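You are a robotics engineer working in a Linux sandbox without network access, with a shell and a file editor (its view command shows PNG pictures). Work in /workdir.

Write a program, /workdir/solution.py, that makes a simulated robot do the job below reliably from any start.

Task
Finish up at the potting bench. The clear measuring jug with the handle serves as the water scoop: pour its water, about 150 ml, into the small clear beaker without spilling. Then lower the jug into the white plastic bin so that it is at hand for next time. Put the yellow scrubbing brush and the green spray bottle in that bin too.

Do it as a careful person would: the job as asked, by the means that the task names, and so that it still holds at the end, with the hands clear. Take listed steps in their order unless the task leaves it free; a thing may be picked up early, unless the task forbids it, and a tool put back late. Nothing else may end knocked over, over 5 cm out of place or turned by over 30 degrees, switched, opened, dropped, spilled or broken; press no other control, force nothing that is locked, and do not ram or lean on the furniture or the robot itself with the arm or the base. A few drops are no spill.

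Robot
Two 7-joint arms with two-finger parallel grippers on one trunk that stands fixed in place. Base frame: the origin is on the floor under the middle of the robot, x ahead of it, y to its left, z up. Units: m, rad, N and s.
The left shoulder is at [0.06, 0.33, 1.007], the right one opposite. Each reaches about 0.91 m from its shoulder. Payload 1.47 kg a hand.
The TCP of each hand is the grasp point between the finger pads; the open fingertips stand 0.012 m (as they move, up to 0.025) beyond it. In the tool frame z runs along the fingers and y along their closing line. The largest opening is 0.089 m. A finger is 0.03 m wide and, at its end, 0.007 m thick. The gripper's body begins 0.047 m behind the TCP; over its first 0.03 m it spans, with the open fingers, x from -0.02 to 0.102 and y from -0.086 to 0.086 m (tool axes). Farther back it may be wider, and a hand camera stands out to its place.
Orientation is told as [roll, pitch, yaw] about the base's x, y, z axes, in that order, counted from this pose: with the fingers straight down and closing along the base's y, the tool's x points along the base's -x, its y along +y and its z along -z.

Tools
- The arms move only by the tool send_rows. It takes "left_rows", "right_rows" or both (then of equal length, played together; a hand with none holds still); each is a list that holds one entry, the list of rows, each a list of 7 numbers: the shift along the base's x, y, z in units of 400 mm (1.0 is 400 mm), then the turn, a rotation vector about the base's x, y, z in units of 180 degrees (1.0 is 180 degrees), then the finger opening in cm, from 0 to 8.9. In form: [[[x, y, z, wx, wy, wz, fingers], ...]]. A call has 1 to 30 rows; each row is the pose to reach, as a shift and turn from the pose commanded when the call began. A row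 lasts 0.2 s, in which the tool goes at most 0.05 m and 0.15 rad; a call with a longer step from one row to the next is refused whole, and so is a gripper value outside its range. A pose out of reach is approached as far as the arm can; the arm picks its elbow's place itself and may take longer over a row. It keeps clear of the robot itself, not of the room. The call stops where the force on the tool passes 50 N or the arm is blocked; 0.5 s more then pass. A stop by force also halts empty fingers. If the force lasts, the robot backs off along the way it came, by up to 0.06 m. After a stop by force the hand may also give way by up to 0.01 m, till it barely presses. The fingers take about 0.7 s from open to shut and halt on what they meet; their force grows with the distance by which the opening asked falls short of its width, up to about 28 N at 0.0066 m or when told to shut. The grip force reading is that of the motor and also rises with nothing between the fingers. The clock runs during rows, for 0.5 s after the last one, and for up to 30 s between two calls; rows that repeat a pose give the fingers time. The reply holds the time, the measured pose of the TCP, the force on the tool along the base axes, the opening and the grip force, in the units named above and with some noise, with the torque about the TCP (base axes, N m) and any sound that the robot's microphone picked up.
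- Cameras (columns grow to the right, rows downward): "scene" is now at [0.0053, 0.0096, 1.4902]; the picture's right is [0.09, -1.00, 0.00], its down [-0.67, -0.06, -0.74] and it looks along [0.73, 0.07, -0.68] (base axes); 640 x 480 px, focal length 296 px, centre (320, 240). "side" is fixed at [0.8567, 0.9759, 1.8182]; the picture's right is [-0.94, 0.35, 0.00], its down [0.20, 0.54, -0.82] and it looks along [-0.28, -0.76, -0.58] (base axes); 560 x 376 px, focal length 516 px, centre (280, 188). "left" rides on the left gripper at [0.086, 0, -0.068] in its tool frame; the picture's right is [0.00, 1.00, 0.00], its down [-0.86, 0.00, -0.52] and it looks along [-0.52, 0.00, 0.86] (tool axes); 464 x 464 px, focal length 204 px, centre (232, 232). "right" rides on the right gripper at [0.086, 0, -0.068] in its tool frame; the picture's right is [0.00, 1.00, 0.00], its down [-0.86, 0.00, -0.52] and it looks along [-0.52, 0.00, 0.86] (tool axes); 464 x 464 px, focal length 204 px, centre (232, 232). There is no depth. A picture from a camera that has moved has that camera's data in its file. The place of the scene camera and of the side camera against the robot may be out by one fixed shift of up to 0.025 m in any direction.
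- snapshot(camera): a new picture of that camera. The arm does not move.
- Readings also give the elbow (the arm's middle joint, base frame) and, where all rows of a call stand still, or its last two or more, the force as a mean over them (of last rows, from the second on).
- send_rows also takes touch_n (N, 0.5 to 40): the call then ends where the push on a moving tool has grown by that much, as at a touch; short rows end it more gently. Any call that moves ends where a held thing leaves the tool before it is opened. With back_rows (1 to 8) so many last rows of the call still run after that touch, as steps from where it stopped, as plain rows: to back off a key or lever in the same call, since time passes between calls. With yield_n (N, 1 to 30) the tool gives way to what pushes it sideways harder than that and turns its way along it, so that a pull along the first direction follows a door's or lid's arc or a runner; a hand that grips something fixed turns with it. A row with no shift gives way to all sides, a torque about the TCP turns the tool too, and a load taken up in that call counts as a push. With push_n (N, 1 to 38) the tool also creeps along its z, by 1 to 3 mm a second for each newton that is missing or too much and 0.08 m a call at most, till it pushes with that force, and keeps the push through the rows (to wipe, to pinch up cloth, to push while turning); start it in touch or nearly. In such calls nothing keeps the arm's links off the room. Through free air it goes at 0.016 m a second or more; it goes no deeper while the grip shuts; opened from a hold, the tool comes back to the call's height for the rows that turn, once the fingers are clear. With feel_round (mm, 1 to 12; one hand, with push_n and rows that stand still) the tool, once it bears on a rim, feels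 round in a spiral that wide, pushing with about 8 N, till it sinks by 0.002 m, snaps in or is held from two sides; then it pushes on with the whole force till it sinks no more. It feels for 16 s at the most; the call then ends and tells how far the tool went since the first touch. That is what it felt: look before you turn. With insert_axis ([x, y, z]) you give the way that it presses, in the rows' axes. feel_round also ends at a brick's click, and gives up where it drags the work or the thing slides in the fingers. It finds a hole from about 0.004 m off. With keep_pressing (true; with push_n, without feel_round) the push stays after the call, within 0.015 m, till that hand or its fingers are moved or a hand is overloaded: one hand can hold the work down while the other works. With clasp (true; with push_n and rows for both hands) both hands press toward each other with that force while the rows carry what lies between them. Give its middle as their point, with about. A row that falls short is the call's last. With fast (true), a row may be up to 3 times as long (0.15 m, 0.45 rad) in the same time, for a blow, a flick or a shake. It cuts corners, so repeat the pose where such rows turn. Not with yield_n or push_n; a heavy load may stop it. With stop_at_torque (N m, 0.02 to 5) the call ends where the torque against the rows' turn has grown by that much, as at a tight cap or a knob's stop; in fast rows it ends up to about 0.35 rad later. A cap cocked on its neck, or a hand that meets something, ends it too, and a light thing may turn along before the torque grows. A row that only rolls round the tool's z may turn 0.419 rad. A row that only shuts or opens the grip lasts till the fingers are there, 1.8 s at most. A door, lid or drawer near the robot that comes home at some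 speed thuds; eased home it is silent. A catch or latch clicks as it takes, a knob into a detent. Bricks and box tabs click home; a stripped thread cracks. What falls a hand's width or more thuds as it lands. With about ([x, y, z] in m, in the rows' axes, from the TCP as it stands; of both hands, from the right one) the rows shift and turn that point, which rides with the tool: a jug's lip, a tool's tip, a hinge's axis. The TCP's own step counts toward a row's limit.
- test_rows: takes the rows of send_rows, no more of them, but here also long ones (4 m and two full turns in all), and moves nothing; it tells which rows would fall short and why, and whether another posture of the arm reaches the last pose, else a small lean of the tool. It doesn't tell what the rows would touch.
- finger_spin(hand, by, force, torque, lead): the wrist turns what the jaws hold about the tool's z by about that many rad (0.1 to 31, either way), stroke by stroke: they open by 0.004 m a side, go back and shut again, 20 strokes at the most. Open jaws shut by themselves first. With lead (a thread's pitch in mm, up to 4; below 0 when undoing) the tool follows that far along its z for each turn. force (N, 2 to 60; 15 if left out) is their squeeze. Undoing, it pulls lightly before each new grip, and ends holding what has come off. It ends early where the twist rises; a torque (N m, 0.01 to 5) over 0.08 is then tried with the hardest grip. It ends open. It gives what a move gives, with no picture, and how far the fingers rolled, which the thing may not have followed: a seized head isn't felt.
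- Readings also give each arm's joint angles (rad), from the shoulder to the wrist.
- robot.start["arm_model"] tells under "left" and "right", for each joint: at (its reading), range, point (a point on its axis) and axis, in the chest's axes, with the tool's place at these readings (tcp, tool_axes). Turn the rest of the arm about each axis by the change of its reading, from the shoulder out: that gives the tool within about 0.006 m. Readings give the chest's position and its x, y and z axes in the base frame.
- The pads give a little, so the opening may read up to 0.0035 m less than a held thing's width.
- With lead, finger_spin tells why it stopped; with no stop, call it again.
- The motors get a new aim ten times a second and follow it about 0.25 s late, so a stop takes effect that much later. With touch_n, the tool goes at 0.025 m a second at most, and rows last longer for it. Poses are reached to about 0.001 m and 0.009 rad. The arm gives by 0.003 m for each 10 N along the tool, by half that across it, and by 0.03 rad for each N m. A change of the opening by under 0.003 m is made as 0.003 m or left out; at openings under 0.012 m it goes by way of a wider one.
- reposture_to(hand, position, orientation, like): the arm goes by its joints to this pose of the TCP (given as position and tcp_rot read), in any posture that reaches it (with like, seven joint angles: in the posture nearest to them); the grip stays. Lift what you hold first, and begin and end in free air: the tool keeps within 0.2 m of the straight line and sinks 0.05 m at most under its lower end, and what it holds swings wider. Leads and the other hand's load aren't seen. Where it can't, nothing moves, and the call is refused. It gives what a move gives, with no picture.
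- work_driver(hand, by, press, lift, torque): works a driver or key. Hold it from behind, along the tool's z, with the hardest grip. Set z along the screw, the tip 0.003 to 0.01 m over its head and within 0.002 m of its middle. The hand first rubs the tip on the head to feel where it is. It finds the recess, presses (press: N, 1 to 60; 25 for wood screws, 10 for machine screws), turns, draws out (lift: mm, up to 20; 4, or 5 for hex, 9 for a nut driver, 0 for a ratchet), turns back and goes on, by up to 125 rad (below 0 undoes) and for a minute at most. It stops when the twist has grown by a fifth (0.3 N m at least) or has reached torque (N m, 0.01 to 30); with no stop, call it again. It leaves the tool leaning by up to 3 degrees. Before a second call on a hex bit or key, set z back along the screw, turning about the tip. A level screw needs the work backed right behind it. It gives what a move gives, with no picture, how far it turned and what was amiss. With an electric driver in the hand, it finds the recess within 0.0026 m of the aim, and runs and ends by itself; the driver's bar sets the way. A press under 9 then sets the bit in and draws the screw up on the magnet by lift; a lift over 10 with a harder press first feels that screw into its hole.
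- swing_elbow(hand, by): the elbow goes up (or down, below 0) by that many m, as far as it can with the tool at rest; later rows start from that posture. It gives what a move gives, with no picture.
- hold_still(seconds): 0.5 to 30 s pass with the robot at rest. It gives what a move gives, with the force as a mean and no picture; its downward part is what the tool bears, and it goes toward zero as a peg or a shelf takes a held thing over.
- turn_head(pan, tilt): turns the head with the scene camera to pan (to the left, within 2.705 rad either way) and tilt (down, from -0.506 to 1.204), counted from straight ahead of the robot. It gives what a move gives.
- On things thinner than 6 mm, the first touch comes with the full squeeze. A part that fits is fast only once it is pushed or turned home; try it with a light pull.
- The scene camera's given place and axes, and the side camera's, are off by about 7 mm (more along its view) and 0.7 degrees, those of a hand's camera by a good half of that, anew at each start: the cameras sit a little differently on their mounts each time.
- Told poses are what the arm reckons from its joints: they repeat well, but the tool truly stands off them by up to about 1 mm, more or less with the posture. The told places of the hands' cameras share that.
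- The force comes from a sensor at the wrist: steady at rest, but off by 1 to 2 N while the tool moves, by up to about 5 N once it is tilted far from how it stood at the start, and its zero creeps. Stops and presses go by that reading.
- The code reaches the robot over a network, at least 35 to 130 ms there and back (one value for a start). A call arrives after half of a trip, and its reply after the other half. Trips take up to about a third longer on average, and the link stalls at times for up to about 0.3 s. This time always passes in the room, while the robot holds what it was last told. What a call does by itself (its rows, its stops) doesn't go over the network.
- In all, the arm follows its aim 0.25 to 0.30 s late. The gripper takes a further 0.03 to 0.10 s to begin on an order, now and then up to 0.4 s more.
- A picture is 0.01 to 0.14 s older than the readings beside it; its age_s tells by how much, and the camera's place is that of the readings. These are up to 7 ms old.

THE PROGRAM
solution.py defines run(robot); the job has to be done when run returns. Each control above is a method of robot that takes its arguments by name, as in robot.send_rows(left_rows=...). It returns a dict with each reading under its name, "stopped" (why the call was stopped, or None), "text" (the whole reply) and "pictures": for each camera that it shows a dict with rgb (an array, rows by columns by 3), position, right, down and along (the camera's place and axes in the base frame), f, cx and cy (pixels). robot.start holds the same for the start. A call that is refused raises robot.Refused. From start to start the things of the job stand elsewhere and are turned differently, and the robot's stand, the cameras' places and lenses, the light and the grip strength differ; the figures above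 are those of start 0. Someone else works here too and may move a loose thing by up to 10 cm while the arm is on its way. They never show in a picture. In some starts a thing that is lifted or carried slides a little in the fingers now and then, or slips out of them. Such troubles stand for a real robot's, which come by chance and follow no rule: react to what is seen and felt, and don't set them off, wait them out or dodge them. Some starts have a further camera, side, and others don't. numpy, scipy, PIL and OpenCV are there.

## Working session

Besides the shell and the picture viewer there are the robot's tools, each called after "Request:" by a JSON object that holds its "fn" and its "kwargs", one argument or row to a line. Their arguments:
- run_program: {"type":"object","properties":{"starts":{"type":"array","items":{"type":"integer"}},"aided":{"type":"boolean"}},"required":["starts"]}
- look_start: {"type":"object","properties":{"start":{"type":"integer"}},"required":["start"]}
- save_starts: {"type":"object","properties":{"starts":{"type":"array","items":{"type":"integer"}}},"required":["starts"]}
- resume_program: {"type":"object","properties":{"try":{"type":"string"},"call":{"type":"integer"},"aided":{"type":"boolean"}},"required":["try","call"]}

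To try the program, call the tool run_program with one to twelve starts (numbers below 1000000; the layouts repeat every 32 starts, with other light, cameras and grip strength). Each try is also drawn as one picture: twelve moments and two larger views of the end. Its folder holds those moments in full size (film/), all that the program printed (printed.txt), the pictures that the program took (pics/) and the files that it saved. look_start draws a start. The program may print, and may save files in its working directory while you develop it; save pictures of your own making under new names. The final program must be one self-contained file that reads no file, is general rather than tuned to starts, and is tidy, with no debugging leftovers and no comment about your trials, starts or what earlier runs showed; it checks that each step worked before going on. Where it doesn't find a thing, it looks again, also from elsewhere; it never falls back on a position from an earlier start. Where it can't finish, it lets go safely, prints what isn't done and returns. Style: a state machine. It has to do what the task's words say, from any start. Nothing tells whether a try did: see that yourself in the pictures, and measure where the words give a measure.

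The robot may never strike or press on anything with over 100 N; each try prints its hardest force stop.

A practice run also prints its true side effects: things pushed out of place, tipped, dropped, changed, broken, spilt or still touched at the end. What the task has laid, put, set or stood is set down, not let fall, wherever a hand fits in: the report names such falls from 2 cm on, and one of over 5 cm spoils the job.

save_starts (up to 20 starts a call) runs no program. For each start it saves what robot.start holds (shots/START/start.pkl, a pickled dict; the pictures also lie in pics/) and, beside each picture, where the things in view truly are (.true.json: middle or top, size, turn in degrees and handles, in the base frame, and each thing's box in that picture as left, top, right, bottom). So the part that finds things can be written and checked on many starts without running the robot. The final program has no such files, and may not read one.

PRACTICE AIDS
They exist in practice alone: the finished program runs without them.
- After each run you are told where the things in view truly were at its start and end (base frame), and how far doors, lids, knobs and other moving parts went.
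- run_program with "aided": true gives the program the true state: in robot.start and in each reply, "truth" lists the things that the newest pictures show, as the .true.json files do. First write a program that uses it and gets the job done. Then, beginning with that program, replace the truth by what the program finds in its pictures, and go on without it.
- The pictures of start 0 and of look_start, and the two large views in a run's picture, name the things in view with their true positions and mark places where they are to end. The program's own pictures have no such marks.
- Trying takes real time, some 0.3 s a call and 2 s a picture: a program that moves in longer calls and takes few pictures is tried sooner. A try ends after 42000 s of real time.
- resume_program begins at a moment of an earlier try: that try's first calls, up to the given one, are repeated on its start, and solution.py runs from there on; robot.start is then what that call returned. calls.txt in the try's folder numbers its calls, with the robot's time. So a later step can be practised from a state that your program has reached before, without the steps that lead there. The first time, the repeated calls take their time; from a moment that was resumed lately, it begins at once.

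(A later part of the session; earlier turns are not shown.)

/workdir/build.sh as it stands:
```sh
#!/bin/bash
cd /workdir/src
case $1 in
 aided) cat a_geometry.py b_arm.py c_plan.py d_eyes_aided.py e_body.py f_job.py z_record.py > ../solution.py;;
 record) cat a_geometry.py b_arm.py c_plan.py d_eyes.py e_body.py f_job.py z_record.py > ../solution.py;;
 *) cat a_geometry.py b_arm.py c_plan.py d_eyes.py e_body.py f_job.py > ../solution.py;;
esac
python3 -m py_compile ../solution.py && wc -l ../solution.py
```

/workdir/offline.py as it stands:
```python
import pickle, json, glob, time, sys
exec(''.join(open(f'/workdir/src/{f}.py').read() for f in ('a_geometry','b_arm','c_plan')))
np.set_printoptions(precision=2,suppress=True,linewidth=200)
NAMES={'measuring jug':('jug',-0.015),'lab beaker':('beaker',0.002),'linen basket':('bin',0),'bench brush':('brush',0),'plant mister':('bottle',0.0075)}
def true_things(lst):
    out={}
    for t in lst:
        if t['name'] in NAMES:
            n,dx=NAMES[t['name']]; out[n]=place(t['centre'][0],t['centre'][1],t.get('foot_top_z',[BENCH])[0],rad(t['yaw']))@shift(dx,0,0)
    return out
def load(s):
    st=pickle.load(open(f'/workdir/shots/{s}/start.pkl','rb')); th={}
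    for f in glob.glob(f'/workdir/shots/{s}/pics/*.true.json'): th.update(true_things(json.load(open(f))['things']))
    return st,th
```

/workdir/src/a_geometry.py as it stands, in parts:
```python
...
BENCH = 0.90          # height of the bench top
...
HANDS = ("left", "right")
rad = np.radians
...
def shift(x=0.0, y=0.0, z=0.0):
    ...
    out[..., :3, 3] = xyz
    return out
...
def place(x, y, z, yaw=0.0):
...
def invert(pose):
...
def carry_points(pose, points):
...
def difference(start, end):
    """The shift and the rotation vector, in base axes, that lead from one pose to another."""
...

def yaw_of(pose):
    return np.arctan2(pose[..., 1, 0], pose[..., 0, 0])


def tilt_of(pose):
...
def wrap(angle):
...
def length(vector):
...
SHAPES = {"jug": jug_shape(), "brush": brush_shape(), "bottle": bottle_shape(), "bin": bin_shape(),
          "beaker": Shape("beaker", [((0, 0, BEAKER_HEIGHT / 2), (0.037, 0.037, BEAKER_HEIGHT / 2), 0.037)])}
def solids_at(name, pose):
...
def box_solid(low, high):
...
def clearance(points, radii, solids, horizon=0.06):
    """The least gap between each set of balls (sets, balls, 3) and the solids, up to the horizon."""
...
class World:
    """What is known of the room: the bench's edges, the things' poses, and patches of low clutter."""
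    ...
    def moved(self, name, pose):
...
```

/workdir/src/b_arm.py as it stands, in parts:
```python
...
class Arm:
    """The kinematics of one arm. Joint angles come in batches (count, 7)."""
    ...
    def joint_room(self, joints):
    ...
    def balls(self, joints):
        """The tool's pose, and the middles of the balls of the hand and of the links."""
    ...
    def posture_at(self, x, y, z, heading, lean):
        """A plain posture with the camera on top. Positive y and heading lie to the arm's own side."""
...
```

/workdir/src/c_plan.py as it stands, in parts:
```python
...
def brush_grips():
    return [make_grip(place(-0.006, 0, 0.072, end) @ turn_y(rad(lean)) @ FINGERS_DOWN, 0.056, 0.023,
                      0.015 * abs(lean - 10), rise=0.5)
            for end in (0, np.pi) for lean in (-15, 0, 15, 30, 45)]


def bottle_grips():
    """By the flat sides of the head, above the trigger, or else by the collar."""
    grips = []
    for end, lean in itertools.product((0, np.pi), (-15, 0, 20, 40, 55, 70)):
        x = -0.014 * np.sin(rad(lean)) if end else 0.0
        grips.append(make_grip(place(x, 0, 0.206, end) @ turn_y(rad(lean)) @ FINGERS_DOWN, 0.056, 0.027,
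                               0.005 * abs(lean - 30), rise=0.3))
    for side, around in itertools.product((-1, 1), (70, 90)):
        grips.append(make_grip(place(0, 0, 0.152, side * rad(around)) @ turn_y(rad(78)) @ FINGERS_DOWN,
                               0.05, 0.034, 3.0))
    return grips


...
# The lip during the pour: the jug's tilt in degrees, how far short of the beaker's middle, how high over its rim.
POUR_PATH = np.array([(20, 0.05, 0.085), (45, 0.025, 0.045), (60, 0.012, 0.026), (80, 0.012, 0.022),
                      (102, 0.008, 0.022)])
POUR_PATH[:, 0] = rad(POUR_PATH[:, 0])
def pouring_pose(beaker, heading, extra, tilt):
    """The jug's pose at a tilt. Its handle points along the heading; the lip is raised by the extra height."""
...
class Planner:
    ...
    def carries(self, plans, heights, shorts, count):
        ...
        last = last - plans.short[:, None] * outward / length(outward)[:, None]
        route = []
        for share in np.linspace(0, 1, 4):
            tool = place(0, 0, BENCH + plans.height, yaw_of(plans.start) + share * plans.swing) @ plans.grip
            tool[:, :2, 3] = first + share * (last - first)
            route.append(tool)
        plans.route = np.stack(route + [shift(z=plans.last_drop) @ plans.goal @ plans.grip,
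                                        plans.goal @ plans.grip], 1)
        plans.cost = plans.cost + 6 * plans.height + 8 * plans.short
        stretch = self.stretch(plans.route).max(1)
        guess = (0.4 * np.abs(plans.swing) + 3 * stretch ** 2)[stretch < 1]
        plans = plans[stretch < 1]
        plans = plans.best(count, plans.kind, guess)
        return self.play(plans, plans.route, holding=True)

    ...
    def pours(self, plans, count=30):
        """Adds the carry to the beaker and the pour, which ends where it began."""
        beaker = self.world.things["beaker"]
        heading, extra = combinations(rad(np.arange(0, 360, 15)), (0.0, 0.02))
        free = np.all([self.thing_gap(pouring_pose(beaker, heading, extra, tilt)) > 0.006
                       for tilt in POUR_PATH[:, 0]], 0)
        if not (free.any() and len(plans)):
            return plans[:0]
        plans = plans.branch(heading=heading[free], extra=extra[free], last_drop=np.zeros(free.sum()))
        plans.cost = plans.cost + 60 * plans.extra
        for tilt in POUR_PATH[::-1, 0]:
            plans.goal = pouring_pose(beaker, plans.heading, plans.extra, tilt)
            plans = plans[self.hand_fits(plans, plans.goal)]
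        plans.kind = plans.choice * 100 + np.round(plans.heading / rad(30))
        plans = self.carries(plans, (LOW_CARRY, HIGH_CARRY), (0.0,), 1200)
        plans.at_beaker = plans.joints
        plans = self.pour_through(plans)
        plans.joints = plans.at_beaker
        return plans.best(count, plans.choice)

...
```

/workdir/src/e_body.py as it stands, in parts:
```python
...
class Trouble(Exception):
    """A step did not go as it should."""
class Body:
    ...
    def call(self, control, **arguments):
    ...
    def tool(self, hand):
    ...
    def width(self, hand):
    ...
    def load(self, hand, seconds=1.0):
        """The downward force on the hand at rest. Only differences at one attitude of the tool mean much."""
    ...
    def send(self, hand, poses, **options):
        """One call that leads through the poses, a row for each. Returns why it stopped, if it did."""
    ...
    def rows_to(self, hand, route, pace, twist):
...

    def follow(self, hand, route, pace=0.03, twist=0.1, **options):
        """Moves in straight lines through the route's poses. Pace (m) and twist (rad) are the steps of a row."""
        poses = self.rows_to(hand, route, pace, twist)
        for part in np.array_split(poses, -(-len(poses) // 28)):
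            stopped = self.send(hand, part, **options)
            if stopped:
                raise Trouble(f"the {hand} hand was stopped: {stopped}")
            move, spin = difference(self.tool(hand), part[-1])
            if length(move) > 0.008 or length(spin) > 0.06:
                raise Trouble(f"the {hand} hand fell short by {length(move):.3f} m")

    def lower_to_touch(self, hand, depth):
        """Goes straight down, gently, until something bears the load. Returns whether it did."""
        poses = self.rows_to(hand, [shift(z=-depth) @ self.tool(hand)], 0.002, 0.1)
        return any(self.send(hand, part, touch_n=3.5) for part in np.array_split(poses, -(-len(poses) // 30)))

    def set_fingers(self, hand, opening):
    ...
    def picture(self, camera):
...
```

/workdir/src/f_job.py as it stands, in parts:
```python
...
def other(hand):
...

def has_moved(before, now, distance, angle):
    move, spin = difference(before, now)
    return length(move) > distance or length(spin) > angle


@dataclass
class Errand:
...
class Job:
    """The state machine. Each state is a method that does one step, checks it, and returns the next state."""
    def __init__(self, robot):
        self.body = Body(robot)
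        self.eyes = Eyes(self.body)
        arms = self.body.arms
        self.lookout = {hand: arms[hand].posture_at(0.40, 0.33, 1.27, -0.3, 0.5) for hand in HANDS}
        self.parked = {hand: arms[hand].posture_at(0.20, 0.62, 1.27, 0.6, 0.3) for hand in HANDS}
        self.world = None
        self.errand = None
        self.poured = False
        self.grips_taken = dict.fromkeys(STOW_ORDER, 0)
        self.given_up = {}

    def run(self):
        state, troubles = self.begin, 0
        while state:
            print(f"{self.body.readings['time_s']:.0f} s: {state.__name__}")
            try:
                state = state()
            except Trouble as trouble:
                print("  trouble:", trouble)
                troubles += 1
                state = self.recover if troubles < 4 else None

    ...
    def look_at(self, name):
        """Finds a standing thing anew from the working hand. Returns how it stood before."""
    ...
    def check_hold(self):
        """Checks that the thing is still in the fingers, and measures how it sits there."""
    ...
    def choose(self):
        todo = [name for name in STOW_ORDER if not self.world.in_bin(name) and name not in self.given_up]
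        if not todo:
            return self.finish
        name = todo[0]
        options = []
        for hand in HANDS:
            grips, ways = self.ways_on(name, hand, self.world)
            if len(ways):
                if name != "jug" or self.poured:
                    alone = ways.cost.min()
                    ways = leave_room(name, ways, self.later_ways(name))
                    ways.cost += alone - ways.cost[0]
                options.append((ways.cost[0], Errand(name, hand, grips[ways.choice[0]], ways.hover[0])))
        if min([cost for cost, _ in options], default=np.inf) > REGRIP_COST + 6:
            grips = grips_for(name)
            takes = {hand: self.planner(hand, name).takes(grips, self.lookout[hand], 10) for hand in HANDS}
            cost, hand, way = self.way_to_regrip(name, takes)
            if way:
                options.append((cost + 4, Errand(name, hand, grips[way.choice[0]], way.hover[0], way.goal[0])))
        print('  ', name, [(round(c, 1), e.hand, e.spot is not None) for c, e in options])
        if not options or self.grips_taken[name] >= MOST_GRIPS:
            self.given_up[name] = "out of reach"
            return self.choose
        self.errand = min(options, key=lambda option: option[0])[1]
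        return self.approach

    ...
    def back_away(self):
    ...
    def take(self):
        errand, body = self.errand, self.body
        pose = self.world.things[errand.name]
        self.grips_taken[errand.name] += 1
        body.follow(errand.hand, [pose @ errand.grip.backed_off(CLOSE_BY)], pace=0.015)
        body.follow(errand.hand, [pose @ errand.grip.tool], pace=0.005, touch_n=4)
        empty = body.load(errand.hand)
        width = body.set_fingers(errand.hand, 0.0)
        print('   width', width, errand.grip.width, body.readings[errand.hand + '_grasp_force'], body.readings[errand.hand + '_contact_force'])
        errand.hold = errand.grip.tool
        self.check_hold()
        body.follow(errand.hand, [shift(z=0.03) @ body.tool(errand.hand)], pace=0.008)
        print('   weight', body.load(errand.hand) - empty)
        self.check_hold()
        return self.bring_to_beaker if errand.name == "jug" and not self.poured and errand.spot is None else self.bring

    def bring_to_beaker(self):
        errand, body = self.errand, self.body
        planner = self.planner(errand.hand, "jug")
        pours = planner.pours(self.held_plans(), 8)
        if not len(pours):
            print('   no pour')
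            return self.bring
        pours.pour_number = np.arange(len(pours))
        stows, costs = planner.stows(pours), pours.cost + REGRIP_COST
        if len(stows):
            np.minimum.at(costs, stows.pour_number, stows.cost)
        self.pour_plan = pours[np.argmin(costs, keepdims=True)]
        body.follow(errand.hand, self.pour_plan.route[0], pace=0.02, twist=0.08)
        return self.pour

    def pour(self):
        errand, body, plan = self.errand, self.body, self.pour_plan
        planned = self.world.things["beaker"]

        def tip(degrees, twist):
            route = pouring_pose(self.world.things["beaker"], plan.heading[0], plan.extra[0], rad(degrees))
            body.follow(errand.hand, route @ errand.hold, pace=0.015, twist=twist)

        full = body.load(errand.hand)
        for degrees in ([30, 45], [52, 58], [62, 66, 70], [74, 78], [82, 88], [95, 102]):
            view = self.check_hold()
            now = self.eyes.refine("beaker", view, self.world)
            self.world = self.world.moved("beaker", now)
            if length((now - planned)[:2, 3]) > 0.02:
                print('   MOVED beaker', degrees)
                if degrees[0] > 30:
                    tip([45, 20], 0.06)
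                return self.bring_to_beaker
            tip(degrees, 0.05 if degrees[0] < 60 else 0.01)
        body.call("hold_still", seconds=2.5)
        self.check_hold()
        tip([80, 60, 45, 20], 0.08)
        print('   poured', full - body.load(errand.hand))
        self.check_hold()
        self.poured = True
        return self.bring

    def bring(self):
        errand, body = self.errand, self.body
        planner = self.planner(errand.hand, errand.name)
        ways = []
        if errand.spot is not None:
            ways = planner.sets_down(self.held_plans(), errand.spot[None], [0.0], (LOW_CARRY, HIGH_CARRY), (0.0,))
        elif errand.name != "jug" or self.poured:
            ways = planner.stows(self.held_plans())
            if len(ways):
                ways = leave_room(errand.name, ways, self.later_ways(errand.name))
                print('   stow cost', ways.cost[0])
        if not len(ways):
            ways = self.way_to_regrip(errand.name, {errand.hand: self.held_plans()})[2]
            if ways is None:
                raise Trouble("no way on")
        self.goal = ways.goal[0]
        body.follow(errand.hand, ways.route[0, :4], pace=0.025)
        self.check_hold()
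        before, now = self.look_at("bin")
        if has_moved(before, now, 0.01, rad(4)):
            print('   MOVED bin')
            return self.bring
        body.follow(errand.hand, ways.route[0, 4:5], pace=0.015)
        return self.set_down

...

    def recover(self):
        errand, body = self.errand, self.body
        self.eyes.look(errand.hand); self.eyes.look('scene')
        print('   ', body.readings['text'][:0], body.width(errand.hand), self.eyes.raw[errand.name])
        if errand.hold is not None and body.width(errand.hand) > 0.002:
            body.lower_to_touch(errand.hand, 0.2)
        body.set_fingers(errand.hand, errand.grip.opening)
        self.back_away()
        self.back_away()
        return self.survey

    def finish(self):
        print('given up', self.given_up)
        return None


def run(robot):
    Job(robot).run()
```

View /workdir/v/a.png

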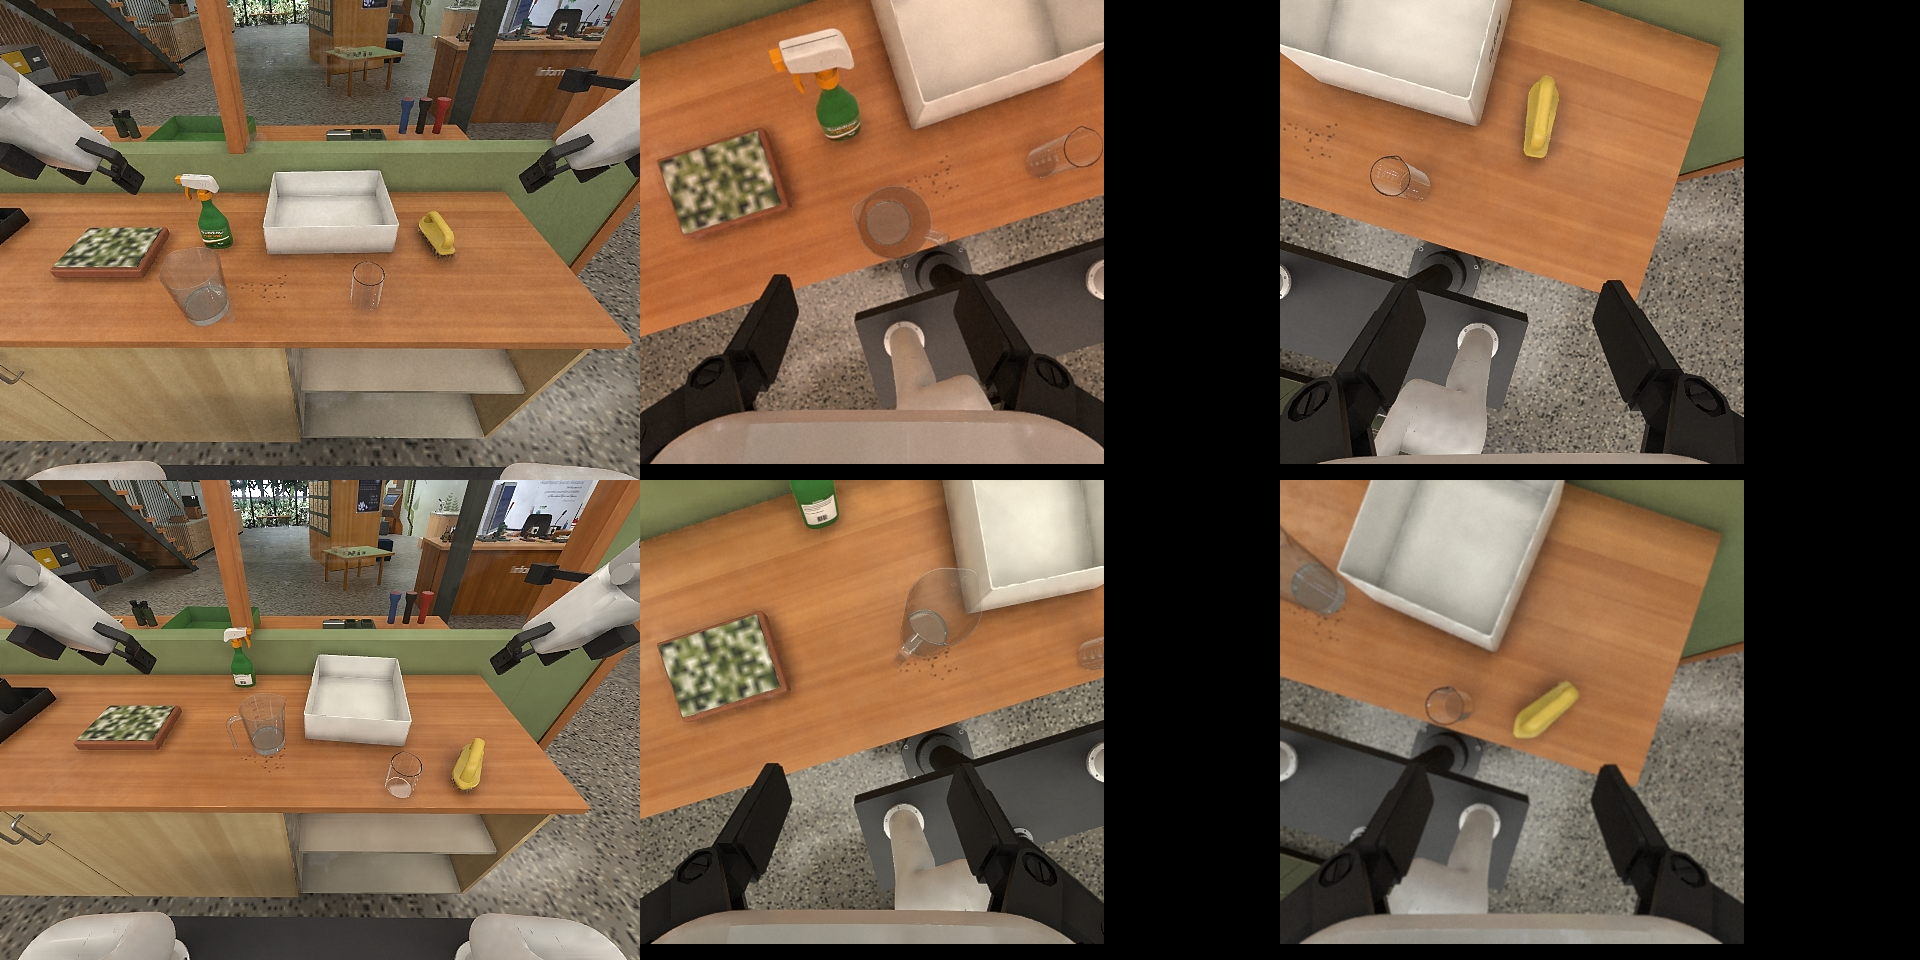

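```bash
cd /workdir && export OMP_NUM_THREADS=1 && python3 - <<'EOF'
import re
p='src/c_plan.py'; s=open(p).read()
s=s.replace('''POUR_PATH = np.array([(20, 0.05, 0.085), (45, 0.025, 0.045), (60, 0.012, 0.026), (80, 0.012, 0.022),
                      (102, 0.008, 0.022)])''','''POUR_PATH = np.array([(20, 0.05, 0.085), (45, 0.028, 0.04), (62, 0.015, 0.018), (78, 0.015, 0.012),
                      (100, 0.012, 0.011)])''')
s=s.replace("FINGERS_DOWN, 0.056, 0.023,","FINGERS_DOWN, 0.056, 0.0255,").replace("0.05, 0.034, 3.0","0.052, 0.032, 3.0")
s=s.replace('''        plans.cost = plans.cost + 6 * plans.height + 8 * plans.short
''','''        over_edge = self.world.front + 0.04 - (plans.route @ invert(plans.grip)[:, None])[..., 0, 3].min(1)
        plans.cost = plans.cost + 6 * plans.height + 8 * plans.short + 30 * np.maximum(over_edge, 0)
''')
s=s.replace("plans.cost = plans.cost + 60 * plans.extra","plans.cost = plans.cost + 200 * plans.extra")
s=s.replace("(0.0, 0.02))\n        free","(0.0, 0.012))\n        free")
s=s.replace("tilt)) > 0.006\n                       for tilt","tilt)) > 0.006\n                       for tilt")
open(p,'w').write(s)
EOF
python3 - <<'EOF'
from offline import *
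B=place(0,0,BENCH)
for t in (20,30,45,55,62,66,70,78,90,100):
    J=pouring_pose(B,0.,0.,rad(t)); pts=carry_points(J,SHAPES['jug'].points)
    print(t, clearance(pts[None],0.0,solids_at('beaker',B)).round(4)*1000, (pts[:,2].min()-BENCH)*1000)
EOF
```

```text
20 [59.9] 54.003448739094125
30 [55.7] 50.40836725882536
45 [37.7] 51.207846429394024
55 [27.1] 60.106618216292375
62 [18.] 67.49778254666117
66 [16.5] 75.71852375240428
70 [15.] 84.11358871368412
78 [12.] 101.23324443103854
90 [11.5] 106.45454545454547
100 [11.] 105.99999999999999
```

```bash
cd /workdir && export OMP_NUM_THREADS=1 && python3 - <<'EOF'
p='src/e_body.py'; s=open(p).read()
old=s[s.index("    def follow("):s.index("    def lower_to_touch")]
new='''    def follow(self, hand, route, pace=0.03, twist=0.1, **options):
        """Moves in straight lines through the route's poses. Pace (m) and twist (rad) are the steps of a row."""
        poses = self.rows_to(hand, route, pace, twist)
        for part in np.array_split(poses, -(-len(poses) // 29)):
            stopped = self.send(hand, self.rows_to(hand, part[:1], 0.045, 0.14)[-2:] + list(part[1:]), **options)
            if not stopped and has_moved(self.tool(hand), part[-1], 0.004, 0.04):
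                stopped = self.send(hand, self.rows_to(hand, part[-1:], pace / 2, twist / 2)[:30], **options)
            if stopped:
                raise Trouble(f"the {hand} hand was stopped: {stopped}")
            if has_moved(self.tool(hand), part[-1], 0.012, 0.08):
                raise Trouble(f"the {hand} hand fell short")

'''
s=s.replace(old,new)
open(p,'w').write(s)

p='src/a_geometry.py'; s=open(p).read()
s=s.replace('''def yaw_of(pose):''','''def has_moved(before, now, distance, angle):
    move, spin = difference(before, now)
    return length(move) > distance or length(spin) > angle


def yaw_of(pose):''')
open(p,'w').write(s)

p='src/f_job.py'; s=open(p).read()
s=s.replace('''def has_moved(before, now, distance, angle):
    move, spin = difference(before, now)
    return length(move) > distance or length(spin) > angle


''','')
s=s.replace("posture_at(0.40, 0.33, 1.27, -0.3, 0.5)","posture_at(0.33, 0.30, 1.29, -0.25, 0.85)")
s=s.replace("posture_at(0.20, 0.62, 1.27, 0.6, 0.3)","posture_at(0.30, 0.58, 1.28, -0.55, 0.9)")
s=s.replace("troubles < 4","troubles < 8")
old=s[s.index("    def pour(self):"):s.index("    def bring(self):")]
new='''    def pour(self):
        errand, body, plan = self.errand, self.body, self.pour_plan
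        planned = self.world.things["beaker"]

        def tip(degrees, twist):
            route = pouring_pose(self.world.things["beaker"], plan.heading[0], plan.extra[0], rad(degrees))
            body.follow(errand.hand, route @ errand.hold, pace=0.012, twist=twist)

        full = body.load(errand.hand)
        self.eyes.look('scene'); self.eyes.look(other(errand.hand))
        self.tipped = tip
        for degrees, twist in (([30, 45], 0.05), ([52, 62], 0.025), ([75], 0.008), ([78, 88], 0.0085), ([100], 0.02)):
            if degrees[0] < 70:
                view = self.check_hold()
                now = self.eyes.refine("beaker", view, self.world)
                self.world = self.world.moved("beaker", now)
                if length((now - planned)[:2, 3]) > 0.02:
                    print('   MOVED beaker', degrees)
                    if degrees[0] > 30:
                        tip([45, 20], 0.06)
                    return self.bring_to_beaker
            tip(degrees, twist)
        body.call("hold_still", seconds=1.5)
        tip([78, 62, 45, 20], 0.08)
        print('   poured', full - body.load(errand.hand))
        self.check_hold()
        self.poured = True
        return self.bring

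'''
s=s.replace(old,new)
old=s[s.index("    def recover(self):"):s.index("    def finish(self):")]
new='''    def recover(self):
        errand, body = self.errand, self.body
        if errand is None:
            return self.survey
        self.eyes.look(errand.hand); self.eyes.look('scene'); self.eyes.look(other(errand.hand))
        print('   ', body.width(errand.hand), self.eyes.raw[errand.name])
        if errand.hold is not None and body.width(errand.hand) > 0.002:
            self.check_hold()
            self.world = self.eyes.survey([], self.world)
            return self.bring_to_beaker if errand.name == "jug" and not self.poured and errand.spot is None else self.bring
        errand.hold = None
        body.set_fingers(errand.hand, errand.grip.opening)
        self.back_away()
        self.back_away()
        self.eyes.look(errand.hand)
        return self.survey

'''
s=s.replace(old,new)
s=s.replace('''        self.check_hold()
        before, now = self.look_at("bin")''','''        self.check_hold()
        self.eyes.look('scene'); self.eyes.look(other(errand.hand))
        before, now = self.look_at("bin")''')
s=s.replace('''        name = todo[0]
''','''        name = todo[0]
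        if self.eyes.raw[name]['tilt'] > 10:
            self.given_up[name] = "fallen"
            return self.choose
''')
s=s.replace('''        self.pour_plan = pours[np.argmin(costs, keepdims=True)]
''','''        self.pour_plan = pours[np.argmin(costs, keepdims=True)]
        print('   pour plan', self.pour_plan.cost, costs.min(), np.degrees(self.pour_plan.heading), self.pour_plan.height, self.pour_plan.extra)
''')
open(p,'w').write(s)
EOF
cat > src/d_eyes_aided.py <<'EOF'
NAMES={'measuring jug':('jug',-0.015),'lab beaker':('beaker',0.002),'linen basket':('bin',0),'bench brush':('brush',0),'plant mister':('bottle',0.0075)}
class Eyes:
    def __init__(self, body):
        self.body=body; self.known={}; self.raw={}
    def look(self,camera):
        p=self.body.picture(camera); self.seen=set()
        for t in self.body.readings['truth']:
            if t['name'] in NAMES:
                n,dx=NAMES[t['name']]
                e=getattr(self.body,'job').errand
                if n in self.raw and not (e and e.name==n and e.hold is not None) and length(np.subtract(t['centre'],self.raw[n]['centre']))>0.006:
                    print('   TRUTH CHANGED',n,self.raw[n]['centre'],self.raw[n]['yaw'],'->',t['centre'],t['yaw'],t['tilt'],'at',self.body.readings['time_s'])
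                self.raw[n]=t; self.seen.add(n)
                self.known[n]=place(t['centre'][0],t['centre'][1],t['foot_top_z'][0],rad(t['yaw']))@shift(dx,0,0)
        return p
    def survey(self, views, world):
        th=dict(self.known)
        for n,t in self.raw.items():
            if t['tilt']>5: print('TILTED',t)
        if world is not None: return replace(world,things=th)
        v=views[0]; xs=np.arange(0.2,0.5,0.002); P=np.stack(np.broadcast_arrays(xs[:,None],np.linspace(-0.4,0.4,41)[None],0.9),-1)
        v=views[1]; d=P-v['position']; z=d@v['along']; uv=np.stack([v['cx']+v['f']*(d@v['right'])/z,v['cy']+v['f']*(d@v['down'])/z],-1).astype(np.float32)
        c=cv2.remap(v['rgb'],uv[...,0],uv[...,1],cv2.INTER_LINEAR).astype(float)+1
        red=np.quantile(np.log(c[...,0]/c[...,2]),0.8,axis=1)
        front=xs[np.argmax(red>(np.median(red[-30:])+np.median(red[:30]))/2)]
        print('   front',front)
        return World(front,-0.6,th,[box_solid((front+0.15,0.46,0.9),(front+0.45,0.75,0.94))])
    def refine(self,name,view,world):
        return self.known[name]
    def in_hand(self,name,view,tool,grip):
        t=self.raw[name]; exp=tool@invert(grip); dx=[v[1] for v in NAMES.values() if v[0]==name][0]
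        c=carry_points(exp,np.array([[-dx,0,{'jug':.0725,'brush':.042,'bottle':.1125}[name]]]))[0]
        off=t['centre']-c
        print('   in hand',name,name in self.seen,'off',np.round(off,3),'yaw',round(np.degrees(wrap(rad(t['yaw'])-yaw_of(exp)))),'tilt',t['tilt'],round(np.degrees(tilt_of(exp))),'w',self.body.width(self.body.job.errand.hand))
        if length(off)>0.004: return invert(shift(*off)@exp)@tool
        return grip
EOF
cat > src/z_record.py <<'EOF'


_run = run
def run(robot):
    import pickle, inspect
    log=[]; calls=[]
    class Spy:
        start=robot.start; Refused=robot.Refused
        def __getattr__(s,n):
            f=getattr(robot,n)
            def g(**k):
                r=f(**k)
                tags=[fr.function for fr in inspect.stack(0)[1:10]]
                calls.append(dict(name=n,args=k,tags=tags,reply={a:b for a,b in r.items() if a not in('pictures',)}))
                if n=='snapshot':
                    e=job.errand
                    pics={c:{**p,'rgb':cv2.imencode('.png',p['rgb'])[1]} for c,p in r['pictures'].items()}
                    log.append(dict(call=len(calls),tags=tags,camera=k['camera'],pictures=pics,truth=r.get('truth'),readings={a:b for a,b in job.body.readings.items() if a not in('pictures','truth','text','arm_model')},
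                        errand=e and dict(name=e.name,hand=e.hand,hold=e.hold,grip=e.grip.tool),world=job.world and dict(vars(job.world))))
                return r
            return g
    job=Job(Spy()); job.body.job=job
    try: job.run()
    finally:
        pickle.dump((robot.start,log),open('log.pkl','wb')); pickle.dump(calls,open('calls.pkl','wb'))
EOF
./build.sh aided; python3 - <<'EOF'
from offline import *
st,th=load(0); arms={h:Arm(st,h) for h in HANDS}
for h in HANDS:
  for a in ((0.33, 0.30, 1.29, -0.25, 0.85),(0.30, 0.58, 1.28, -0.55, 0.9)):
    j=arms[h].posture_at(*a); t,hb,l=arms[h].balls(j[None]); print(h,j,arms[h].joint_room(j),l[0,0],l[0,7],l[0,-1])
print(arms['left'].low,arms['left'].high)
EOF
```

```text
1217 ../solution.py
left [-0.03 -1.11 -0.02  2.25  0.22  1.19 -0.29] 0.701399554042601 [0.33 0.3  1.4 ] [0.1  0.34 1.4 ] [-0.18  0.32  1.18]
left [-0.85 -0.34 -0.42  1.71  0.78  1.87 -1.58] 0.8805666704960791 [0.3  0.58 1.39] [0.1  0.62 1.43] [0.01 0.3  1.3 ]
right [-0.03 -1.11 -0.02  2.25  0.22  1.19 -0.29] 0.70187077480437 [ 0.33 -0.3   1.4 ] [ 0.1  -0.34  1.4 ] [-0.18 -0.32  1.18]
right [-0.85 -0.34 -0.42  1.71  0.78  1.87 -1.58] 0.8802820127809896 [ 0.3  -0.58  1.39] [ 0.1  -0.62  1.43] [ 0.01 -0.3   1.3 ]
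[-3.05 -2.02 -3.05  0.55 -3.05 -1.3  -3.05] [3.05 2.06 3.05 2.95 3.05 2.75 3.05]
```

Request:
{"fn": "run_program", "kwargs": {
  "starts": [33,34,35,36,37,38,39,40,42,43,50,60],
  "aided": true
}}

```text
start 33: the program ran to its end; ended at 236 s after 123 calls; force stops 0; side effects: none; picture: runs/011_start33/film.png
truly, at the start (base frame, m): measuring jug middle [0.522, 0.221, 0.972], turned -42.0 degrees; lab beaker middle [0.47, -0.031, 0.947], turned -121.0 degrees; linen basket middle [0.751, -0.135, 0.95], turned -94.0 degrees; bench brush middle [0.607, -0.435, 0.942], turned -10.0 degrees; plant mister middle [0.775, 0.194, 1.012], turned -126.0 degrees
truly, at the end (base frame, m): measuring jug middle [0.84, -0.176, 0.976], turned -103.0 degrees; lab beaker middle [0.47, -0.031, 0.947], turned -121.0 degrees; linen basket middle [0.751, -0.135, 0.95], turned -94.0 degrees; bench brush middle [0.684, -0.193, 0.946], turned 26.0 degrees; plant mister middle [0.673, -0.05, 1.016], turned -164.0 degrees
truly, parts that move: plant mister trigger turns from 0 (shut) to 20 (open) degrees: -0 at the start, -0 to -0 on the way, -0 at the end
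n [4.36388646] 5.784300482113388 [270.] [0.122] [0.]
52 s: pour
   in hand jug True off [ 0.     0.001 -0.007] yaw 1 tilt 18 20 w 0.0076
   in hand jug True off [ 0.  0. -0.] yaw 1 tilt 43 45 w 0.0076
   poured 1.4
   in hand jug True off [ 0.001  0.002 -0.001] yaw 2 tilt 16 20 w 0.0076
83 s: bring
   stow cost 7.688419777221364
   in hand jug True off [ 0.004  0.003 -0.002] yaw 1 tilt 7 0 w 0.0076
99 s: set_down
   in hand jug True off [-0.001 -0.    -0.   ] yaw 1 tilt 7 0 w 0.0076
   touch True stopped in row 9 (right hand): the force on the tool changed by as much as was asked; the commanded pose now lies on the row's line, as far along as the tool got 0.907750296280788 [-0.4, 0.3, 0.6]
   TRUTH CHANGED jug [0.837, -0.182, 1.01] -123.0 -> [0.84, -0.176, 0.976] -103.0 0 at 107.1
107 s: survey
118 s: choose
   brush [(np.float64(1.6), 'right', False)]
118 s: approach
138 s: take
   width 0.0256 0.0255 27.9 [-0.2, -0.4, -0.4]
   in hand brush True off [-0.     0.001  0.   ] yaw 0 tilt 0 0 w 0.0256
   weight 1.4
   in hand brush True off [-0.001  0.001  0.   ] yaw 0 tilt 0 0 w 0.0256
149 s: bring
   stow cost 5.854321809683462
   in hand brush True off [-0.001  0.001  0.001] yaw 0 tilt 0 0 w 0.0256
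159 s: set_down
   in hand brush True off [-0.001  0.001  0.   ] yaw 0 tilt 0 0 w 0.0256
   touch True stopped in row 11 (right hand): the force on the tool changed by as much as was asked; the commanded pose now lies on the row's line, as far along as the tool got 0.9039323143600988 [-0.4, -0.4, 1.4]
   TRUTH CHANGED brush [0.684, -0.193, 0.981] 26.0 -> [0.684, -0.193, 0.946] 26.0 0 at 166.9
167 s: survey
179 s: choose
   bottle [(np.float64(4.5), 'left', False)]
179 s: approach
197 s: take
   width 0.0321 0.032 28.1 [3.8, -1.5, -1.5]
   in hand bottle True off [ 0.003 -0.001  0.   ] yaw -11 tilt 1 0 w 0.0321
   weight 4.5
   in hand bottle True off [ 0.003 -0.001  0.   ] yaw -11 tilt 1 0 w 0.0321
208 s: bring
   stow cost 1.365384411869753
   in hand bottle True off [ 0.002 -0.002 -0.   ] yaw -11 tilt 1 0 w 0.0321
215 s: set_down
   in hand bottle True off [ 0.002 -0.003 -0.   ] yaw -11 tilt 1 0 w 0.0321
   touch True stopped in row 11 (left hand): the force on the tool changed by as much as was asked; the commanded pose now lies on the row's line, as far along as the tool got 0.904306815195646 [3.2, -3.4, -5.4]
   TRUTH CHANGED bottle [0.673, -0.049, 1.052] -165.0 -> [0.673, -0.05, 1.016] -164.0 0 at 222.8
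223 s: survey
236 s: choose
236 s: finish
given up {}

start 34: the program ran to its end; ended at 255 s after 136 calls; force stops 0; side effects: none; picture: runs/011_start34/film.png
truly, at the start (base frame, m): measuring jug middle [0.491, 0.321, 0.972], turned 2.0 degrees; lab beaker middle [0.405, 0.001, 0.947], turned -75.0 degrees; linen basket middle [0.739, -0.129, 0.95], turned -12.0 degrees; bench brush middle [0.446, -0.216, 0.942], turned 32.0 degrees; plant mister middle [0.736, 0.175, 1.012], turned -152.0 degrees; plant mister trigger middle [0.763, 0.189, 1.08], turned to -0.0 degrees (shut 0.0, open 20.0)
truly, at the end (base frame, m): measuring jug middle [0.701, -0.065, 0.976], turned 98.0 degrees; lab beaker middle [0.405, 0.001, 0.947], turned -75.0 degrees; linen basket middle [0.739, -0.129, 0.95], turned -12.0 degrees; bench brush middle [0.705, -0.218, 0.946], turned 18.0 degrees; plant mister middle [0.827, -0.019, 1.016], turned 168.0 degrees
truly, parts that move: plant mister trigger turns from 0 (shut) to 20 (open) degrees: -0 at the start, -0 to -0 on the way, -0 at the end
504833666227405
   in hand jug True off [0.001 0.    0.   ] yaw -2 tilt 6 0 w 0.0064
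96 s: set_down
   in hand jug True off [0.001 0.    0.   ] yaw -2 tilt 6 0 w 0.0064
   touch True stopped in row 10 (left hand): the force on the tool changed by as much as was asked; the commanded pose now lies on the row's line, as far along as the tool got 0.9067399658786754 [0.5, -0.6, 0.1]
   TRUTH CHANGED jug [0.699, -0.059, 1.011] 106.0 -> [0.701, -0.065, 0.976] 98.0 0 at 103.9
104 s: survey
113 s: choose
   brush [(np.float64(1.8), 'right', False)]
113 s: approach
   TRUTH CHANGED brush [0.446, -0.216, 0.942] 32.0 -> [0.467, -0.161, 0.942] 32.0 0 at 129.1
   MOVED brush None
130 s: survey
   TRUTH CHANGED brush [0.467, -0.161, 0.942] 32.0 -> [0.481, -0.127, 0.942] 32.0 0 at 141.3
141 s: choose
   brush [(np.float64(2.1), 'right', False)]
141 s: approach
160 s: take
   width 0.0255 0.0255 26.2 [0.1, -0.5, 0.4]
   in hand brush True off [-0.    -0.001 -0.   ] yaw 0 tilt 0 0 w 0.0255
   weight 1.3
   in hand brush True off [-0.    -0.001 -0.   ] yaw 0 tilt 0 0 w 0.0255
172 s: bring
   stow cost 3.7437274929560367
   in hand brush True off [ 0.    -0.    -0.008] yaw 0 tilt 0 0 w 0.0255
181 s: set_down
   in hand brush True off [-0.    -0.    -0.003] yaw 0 tilt 1 0 w 0.0255
   touch True stopped in row 9 (right hand): the force on the tool changed by as much as was asked; the commanded pose now lies on the row's line, as far along as the tool got 0.9067891691440999 [0.1, -0.3, 0.7]
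   TRUTH CHANGED brush [0.703, -0.217, 0.971] 18.0 -> [0.705, -0.218, 0.946] 18.0 0 at 189.2
189 s: survey
201 s: choose
   bottle [(np.float64(1.8), 'left', False), (np.float64(1.8), 'right', False)]
201 s: approach
216 s: take
   width 0.024 0.027 25.7 [0.3, -0.4, 0.1]
   in hand bottle True off [-0.     0.001 -0.001] yaw 0 tilt 0 0 w 0.024
   weight 5.3999999999999995
   in hand bottle True off [-0. -0.  0.] yaw 0 tilt 0 0 w 0.024
228 s: bring
   stow cost 1.5355140805346064
   in hand bottle True off [ 0.005 -0.002 -0.003] yaw 0 tilt 5 0 w 0.024
234 s: set_down
   in hand bottle True off [ 0.001  0.001 -0.001] yaw 0 tilt 4 0 w 0.024
   touch True stopped in row 10 (left hand): the force on the tool changed by as much as was asked; the commanded pose now lies on the row's line, as far along as the tool got 0.9068838890402905 [0.7, -0.6, -3.4]
   TRUTH CHANGED bottle [0.824, -0.02, 1.046] 168.0 -> [0.827, -0.019, 1.016] 168.0 0 at 243.3
243 s: survey
254 s: choose
254 s: finish
given up {}

start 35: the program ran to its end; ended at 239 s after 125 calls; force stops 0; side effects: none; picture: runs/011_start35/film.png
truly, at the start (base frame, m): measuring jug middle [0.511, 0.153, 0.972], turned 65.0 degrees; lab beaker middle [0.376, -0.135, 0.947], turned -17.0 degrees; linen basket middle [0.629, -0.205, 0.95], turned 180.0 degrees; bench brush middle [0.38, -0.365, 0.942], turned 66.0 degrees; plant mister middle [0.709, 0.175, 1.012], turned -150.0 degrees
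truly, at the end (base frame, m): measuring jug middle [0.676, -0.153, 0.976], turned 72.0 degrees; lab beaker middle [0.376, -0.135, 0.947], turned -17.0 degrees; linen basket middle [0.629, -0.205, 0.95], turned 180.0 degrees; bench brush middle [0.567, -0.253, 0.946], turned 90.0 degrees; plant mister middle [0.574, -0.082, 1.016], turned 180.0 degrees; plant mister trigger middle [0.605, -0.082, 1.084], turned to -0.0 degrees (shut 0.0, open 20.0)
truly, parts that move: plant mister trigger turns from 0 (shut) to 20 (open) degrees: -0 at the start, -0 to -0 on the way, -0 at the end
 [ 0.002 -0.01  -0.006] yaw -2 tilt 8 0 w 0.0076
98 s: set_down
   in hand jug True off [-0.  0.  0.] yaw -2 tilt 9 0 w 0.0076
   touch True stopped in row 9 (left hand): the force on the tool changed by as much as was asked; the commanded pose now lies on the row's line, as far along as the tool got 0.9079455133185351 [-1.2, 0.5, 1.8]
   TRUTH CHANGED jug [0.678, -0.153, 1.006] 88.0 -> [0.676, -0.153, 0.976] 72.0 0 at 106.2
106 s: survey
120 s: choose
   brush [(np.float64(5.6), 'left', False), (np.float64(1.6), 'right', False)]
120 s: approach
144 s: take
   width 0.0256 0.0255 27.4 [0.6, 0.0, 0.2]
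   in hand brush True off [-0.  0. -0.] yaw 0 tilt 0 0 w 0.0256
   weight 1.9000000000000001
   in hand brush True off [-0. -0. -0.] yaw 0 tilt 0 0 w 0.0256
155 s: bring
   stow cost 2.9656799438583343
   in hand brush True off [ 0.    -0.    -0.001] yaw 0 tilt 0 0 w 0.0256
165 s: set_down
   in hand brush True off [-0.    -0.001 -0.001] yaw 0 tilt 0 0 w 0.0256
   touch True stopped in row 11 (right hand): the force on the tool changed by as much as was asked; the commanded pose now lies on the row's line, as far along as the tool got 0.9040952266784654 [0.5, -0.4, 0.5]
   TRUTH CHANGED brush [0.566, -0.253, 0.981] 90.0 -> [0.567, -0.253, 0.946] 90.0 0 at 173.4
173 s: survey
185 s: choose
   bottle [(np.float64(1.5), 'left', False), (np.float64(2.0), 'right', False)]
185 s: approach
202 s: take
   width 0.032 0.027 27.8 [-0.8, 0.2, -0.5]
   width 0.032
   in hand bottle True off [ 0.001  0.001 -0.001] yaw 0 tilt 0 0 w 0.032
  trouble: the left hand was stopped: stopped in row 4 (left hand): the held thing left the tool; the commanded pose is now the measured one
212 s: recover
    0.024 {'name': 'plant mister', 'centre': [0.707, 0.175, 1.013], 'size': [0.099, 0.052, 0.225], 'yaw': -149.0, 'tilt': 0, 'foot_top_z': [0.9, 1.125]}
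   in hand bottle True off [-0.001  0.001 -0.028] yaw 1 tilt 0 0 w 0.024
212 s: bring
   stow cost 2.1800583014555426
   in hand bottle True off [ 0.001 -0.    -0.   ] yaw 1 tilt 0 0 w 0.024
218 s: set_down
   in hand bottle True off [ 0.001 -0.001 -0.001] yaw 1 tilt 0 0 w 0.024
   touch True stopped in row 12 (left hand): the force on the tool changed by as much as was asked; the commanded pose now lies on the row's line, as far along as the tool got 0.9045324904658714 [-0.5, -0.1, -1.9]
   TRUTH CHANGED bottle [0.574, -0.082, 1.051] -179.0 -> [0.574, -0.082, 1.016] 180.0 0 at 227.8
228 s: survey
238 s: choose
238 s: finish
given up {}

start 36: the program ran to its end; ended at 317 s after 157 calls; force stops 0; side effects: none; picture: runs/011_start36/film.png
truly, at the start (base frame, m): measuring jug middle [0.639, 0.121, 0.972], turned 47.0 degrees; lab beaker middle [0.444, -0.063, 0.947], turned 108.0 degrees; linen basket middle [0.76, -0.194, 0.95], turned -89.0 degrees; bench brush middle [0.474, -0.213, 0.942], turned -80.0 degrees; plant mister middle [0.794, 0.369, 1.012], turned 50.0 degrees
truly, at the end (base frame, m): measuring jug middle [0.815, -0.215, 0.976], turned 59.0 degrees; lab beaker middle [0.444, -0.063, 0.947], turned 108.0 degrees; linen basket middle [0.76, -0.194, 0.95], turned -89.0 degrees; bench brush middle [0.668, -0.243, 0.946], turned -119.0 degrees; plant mister middle [0.673, -0.103, 1.016], turned 1.0 degrees; plant mister trigger middle [0.642, -0.104, 1.084], turned to -0.0 degrees (shut 0.0, open 20.0)
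truly, parts that move: plant mister trigger turns from 0 (shut) to 20 (open) degrees: -0 at the start, -0 to -0 on the way, -0 at the end
', False), (np.float64(2.9), 'right', False)]
111 s: approach
148 s: take
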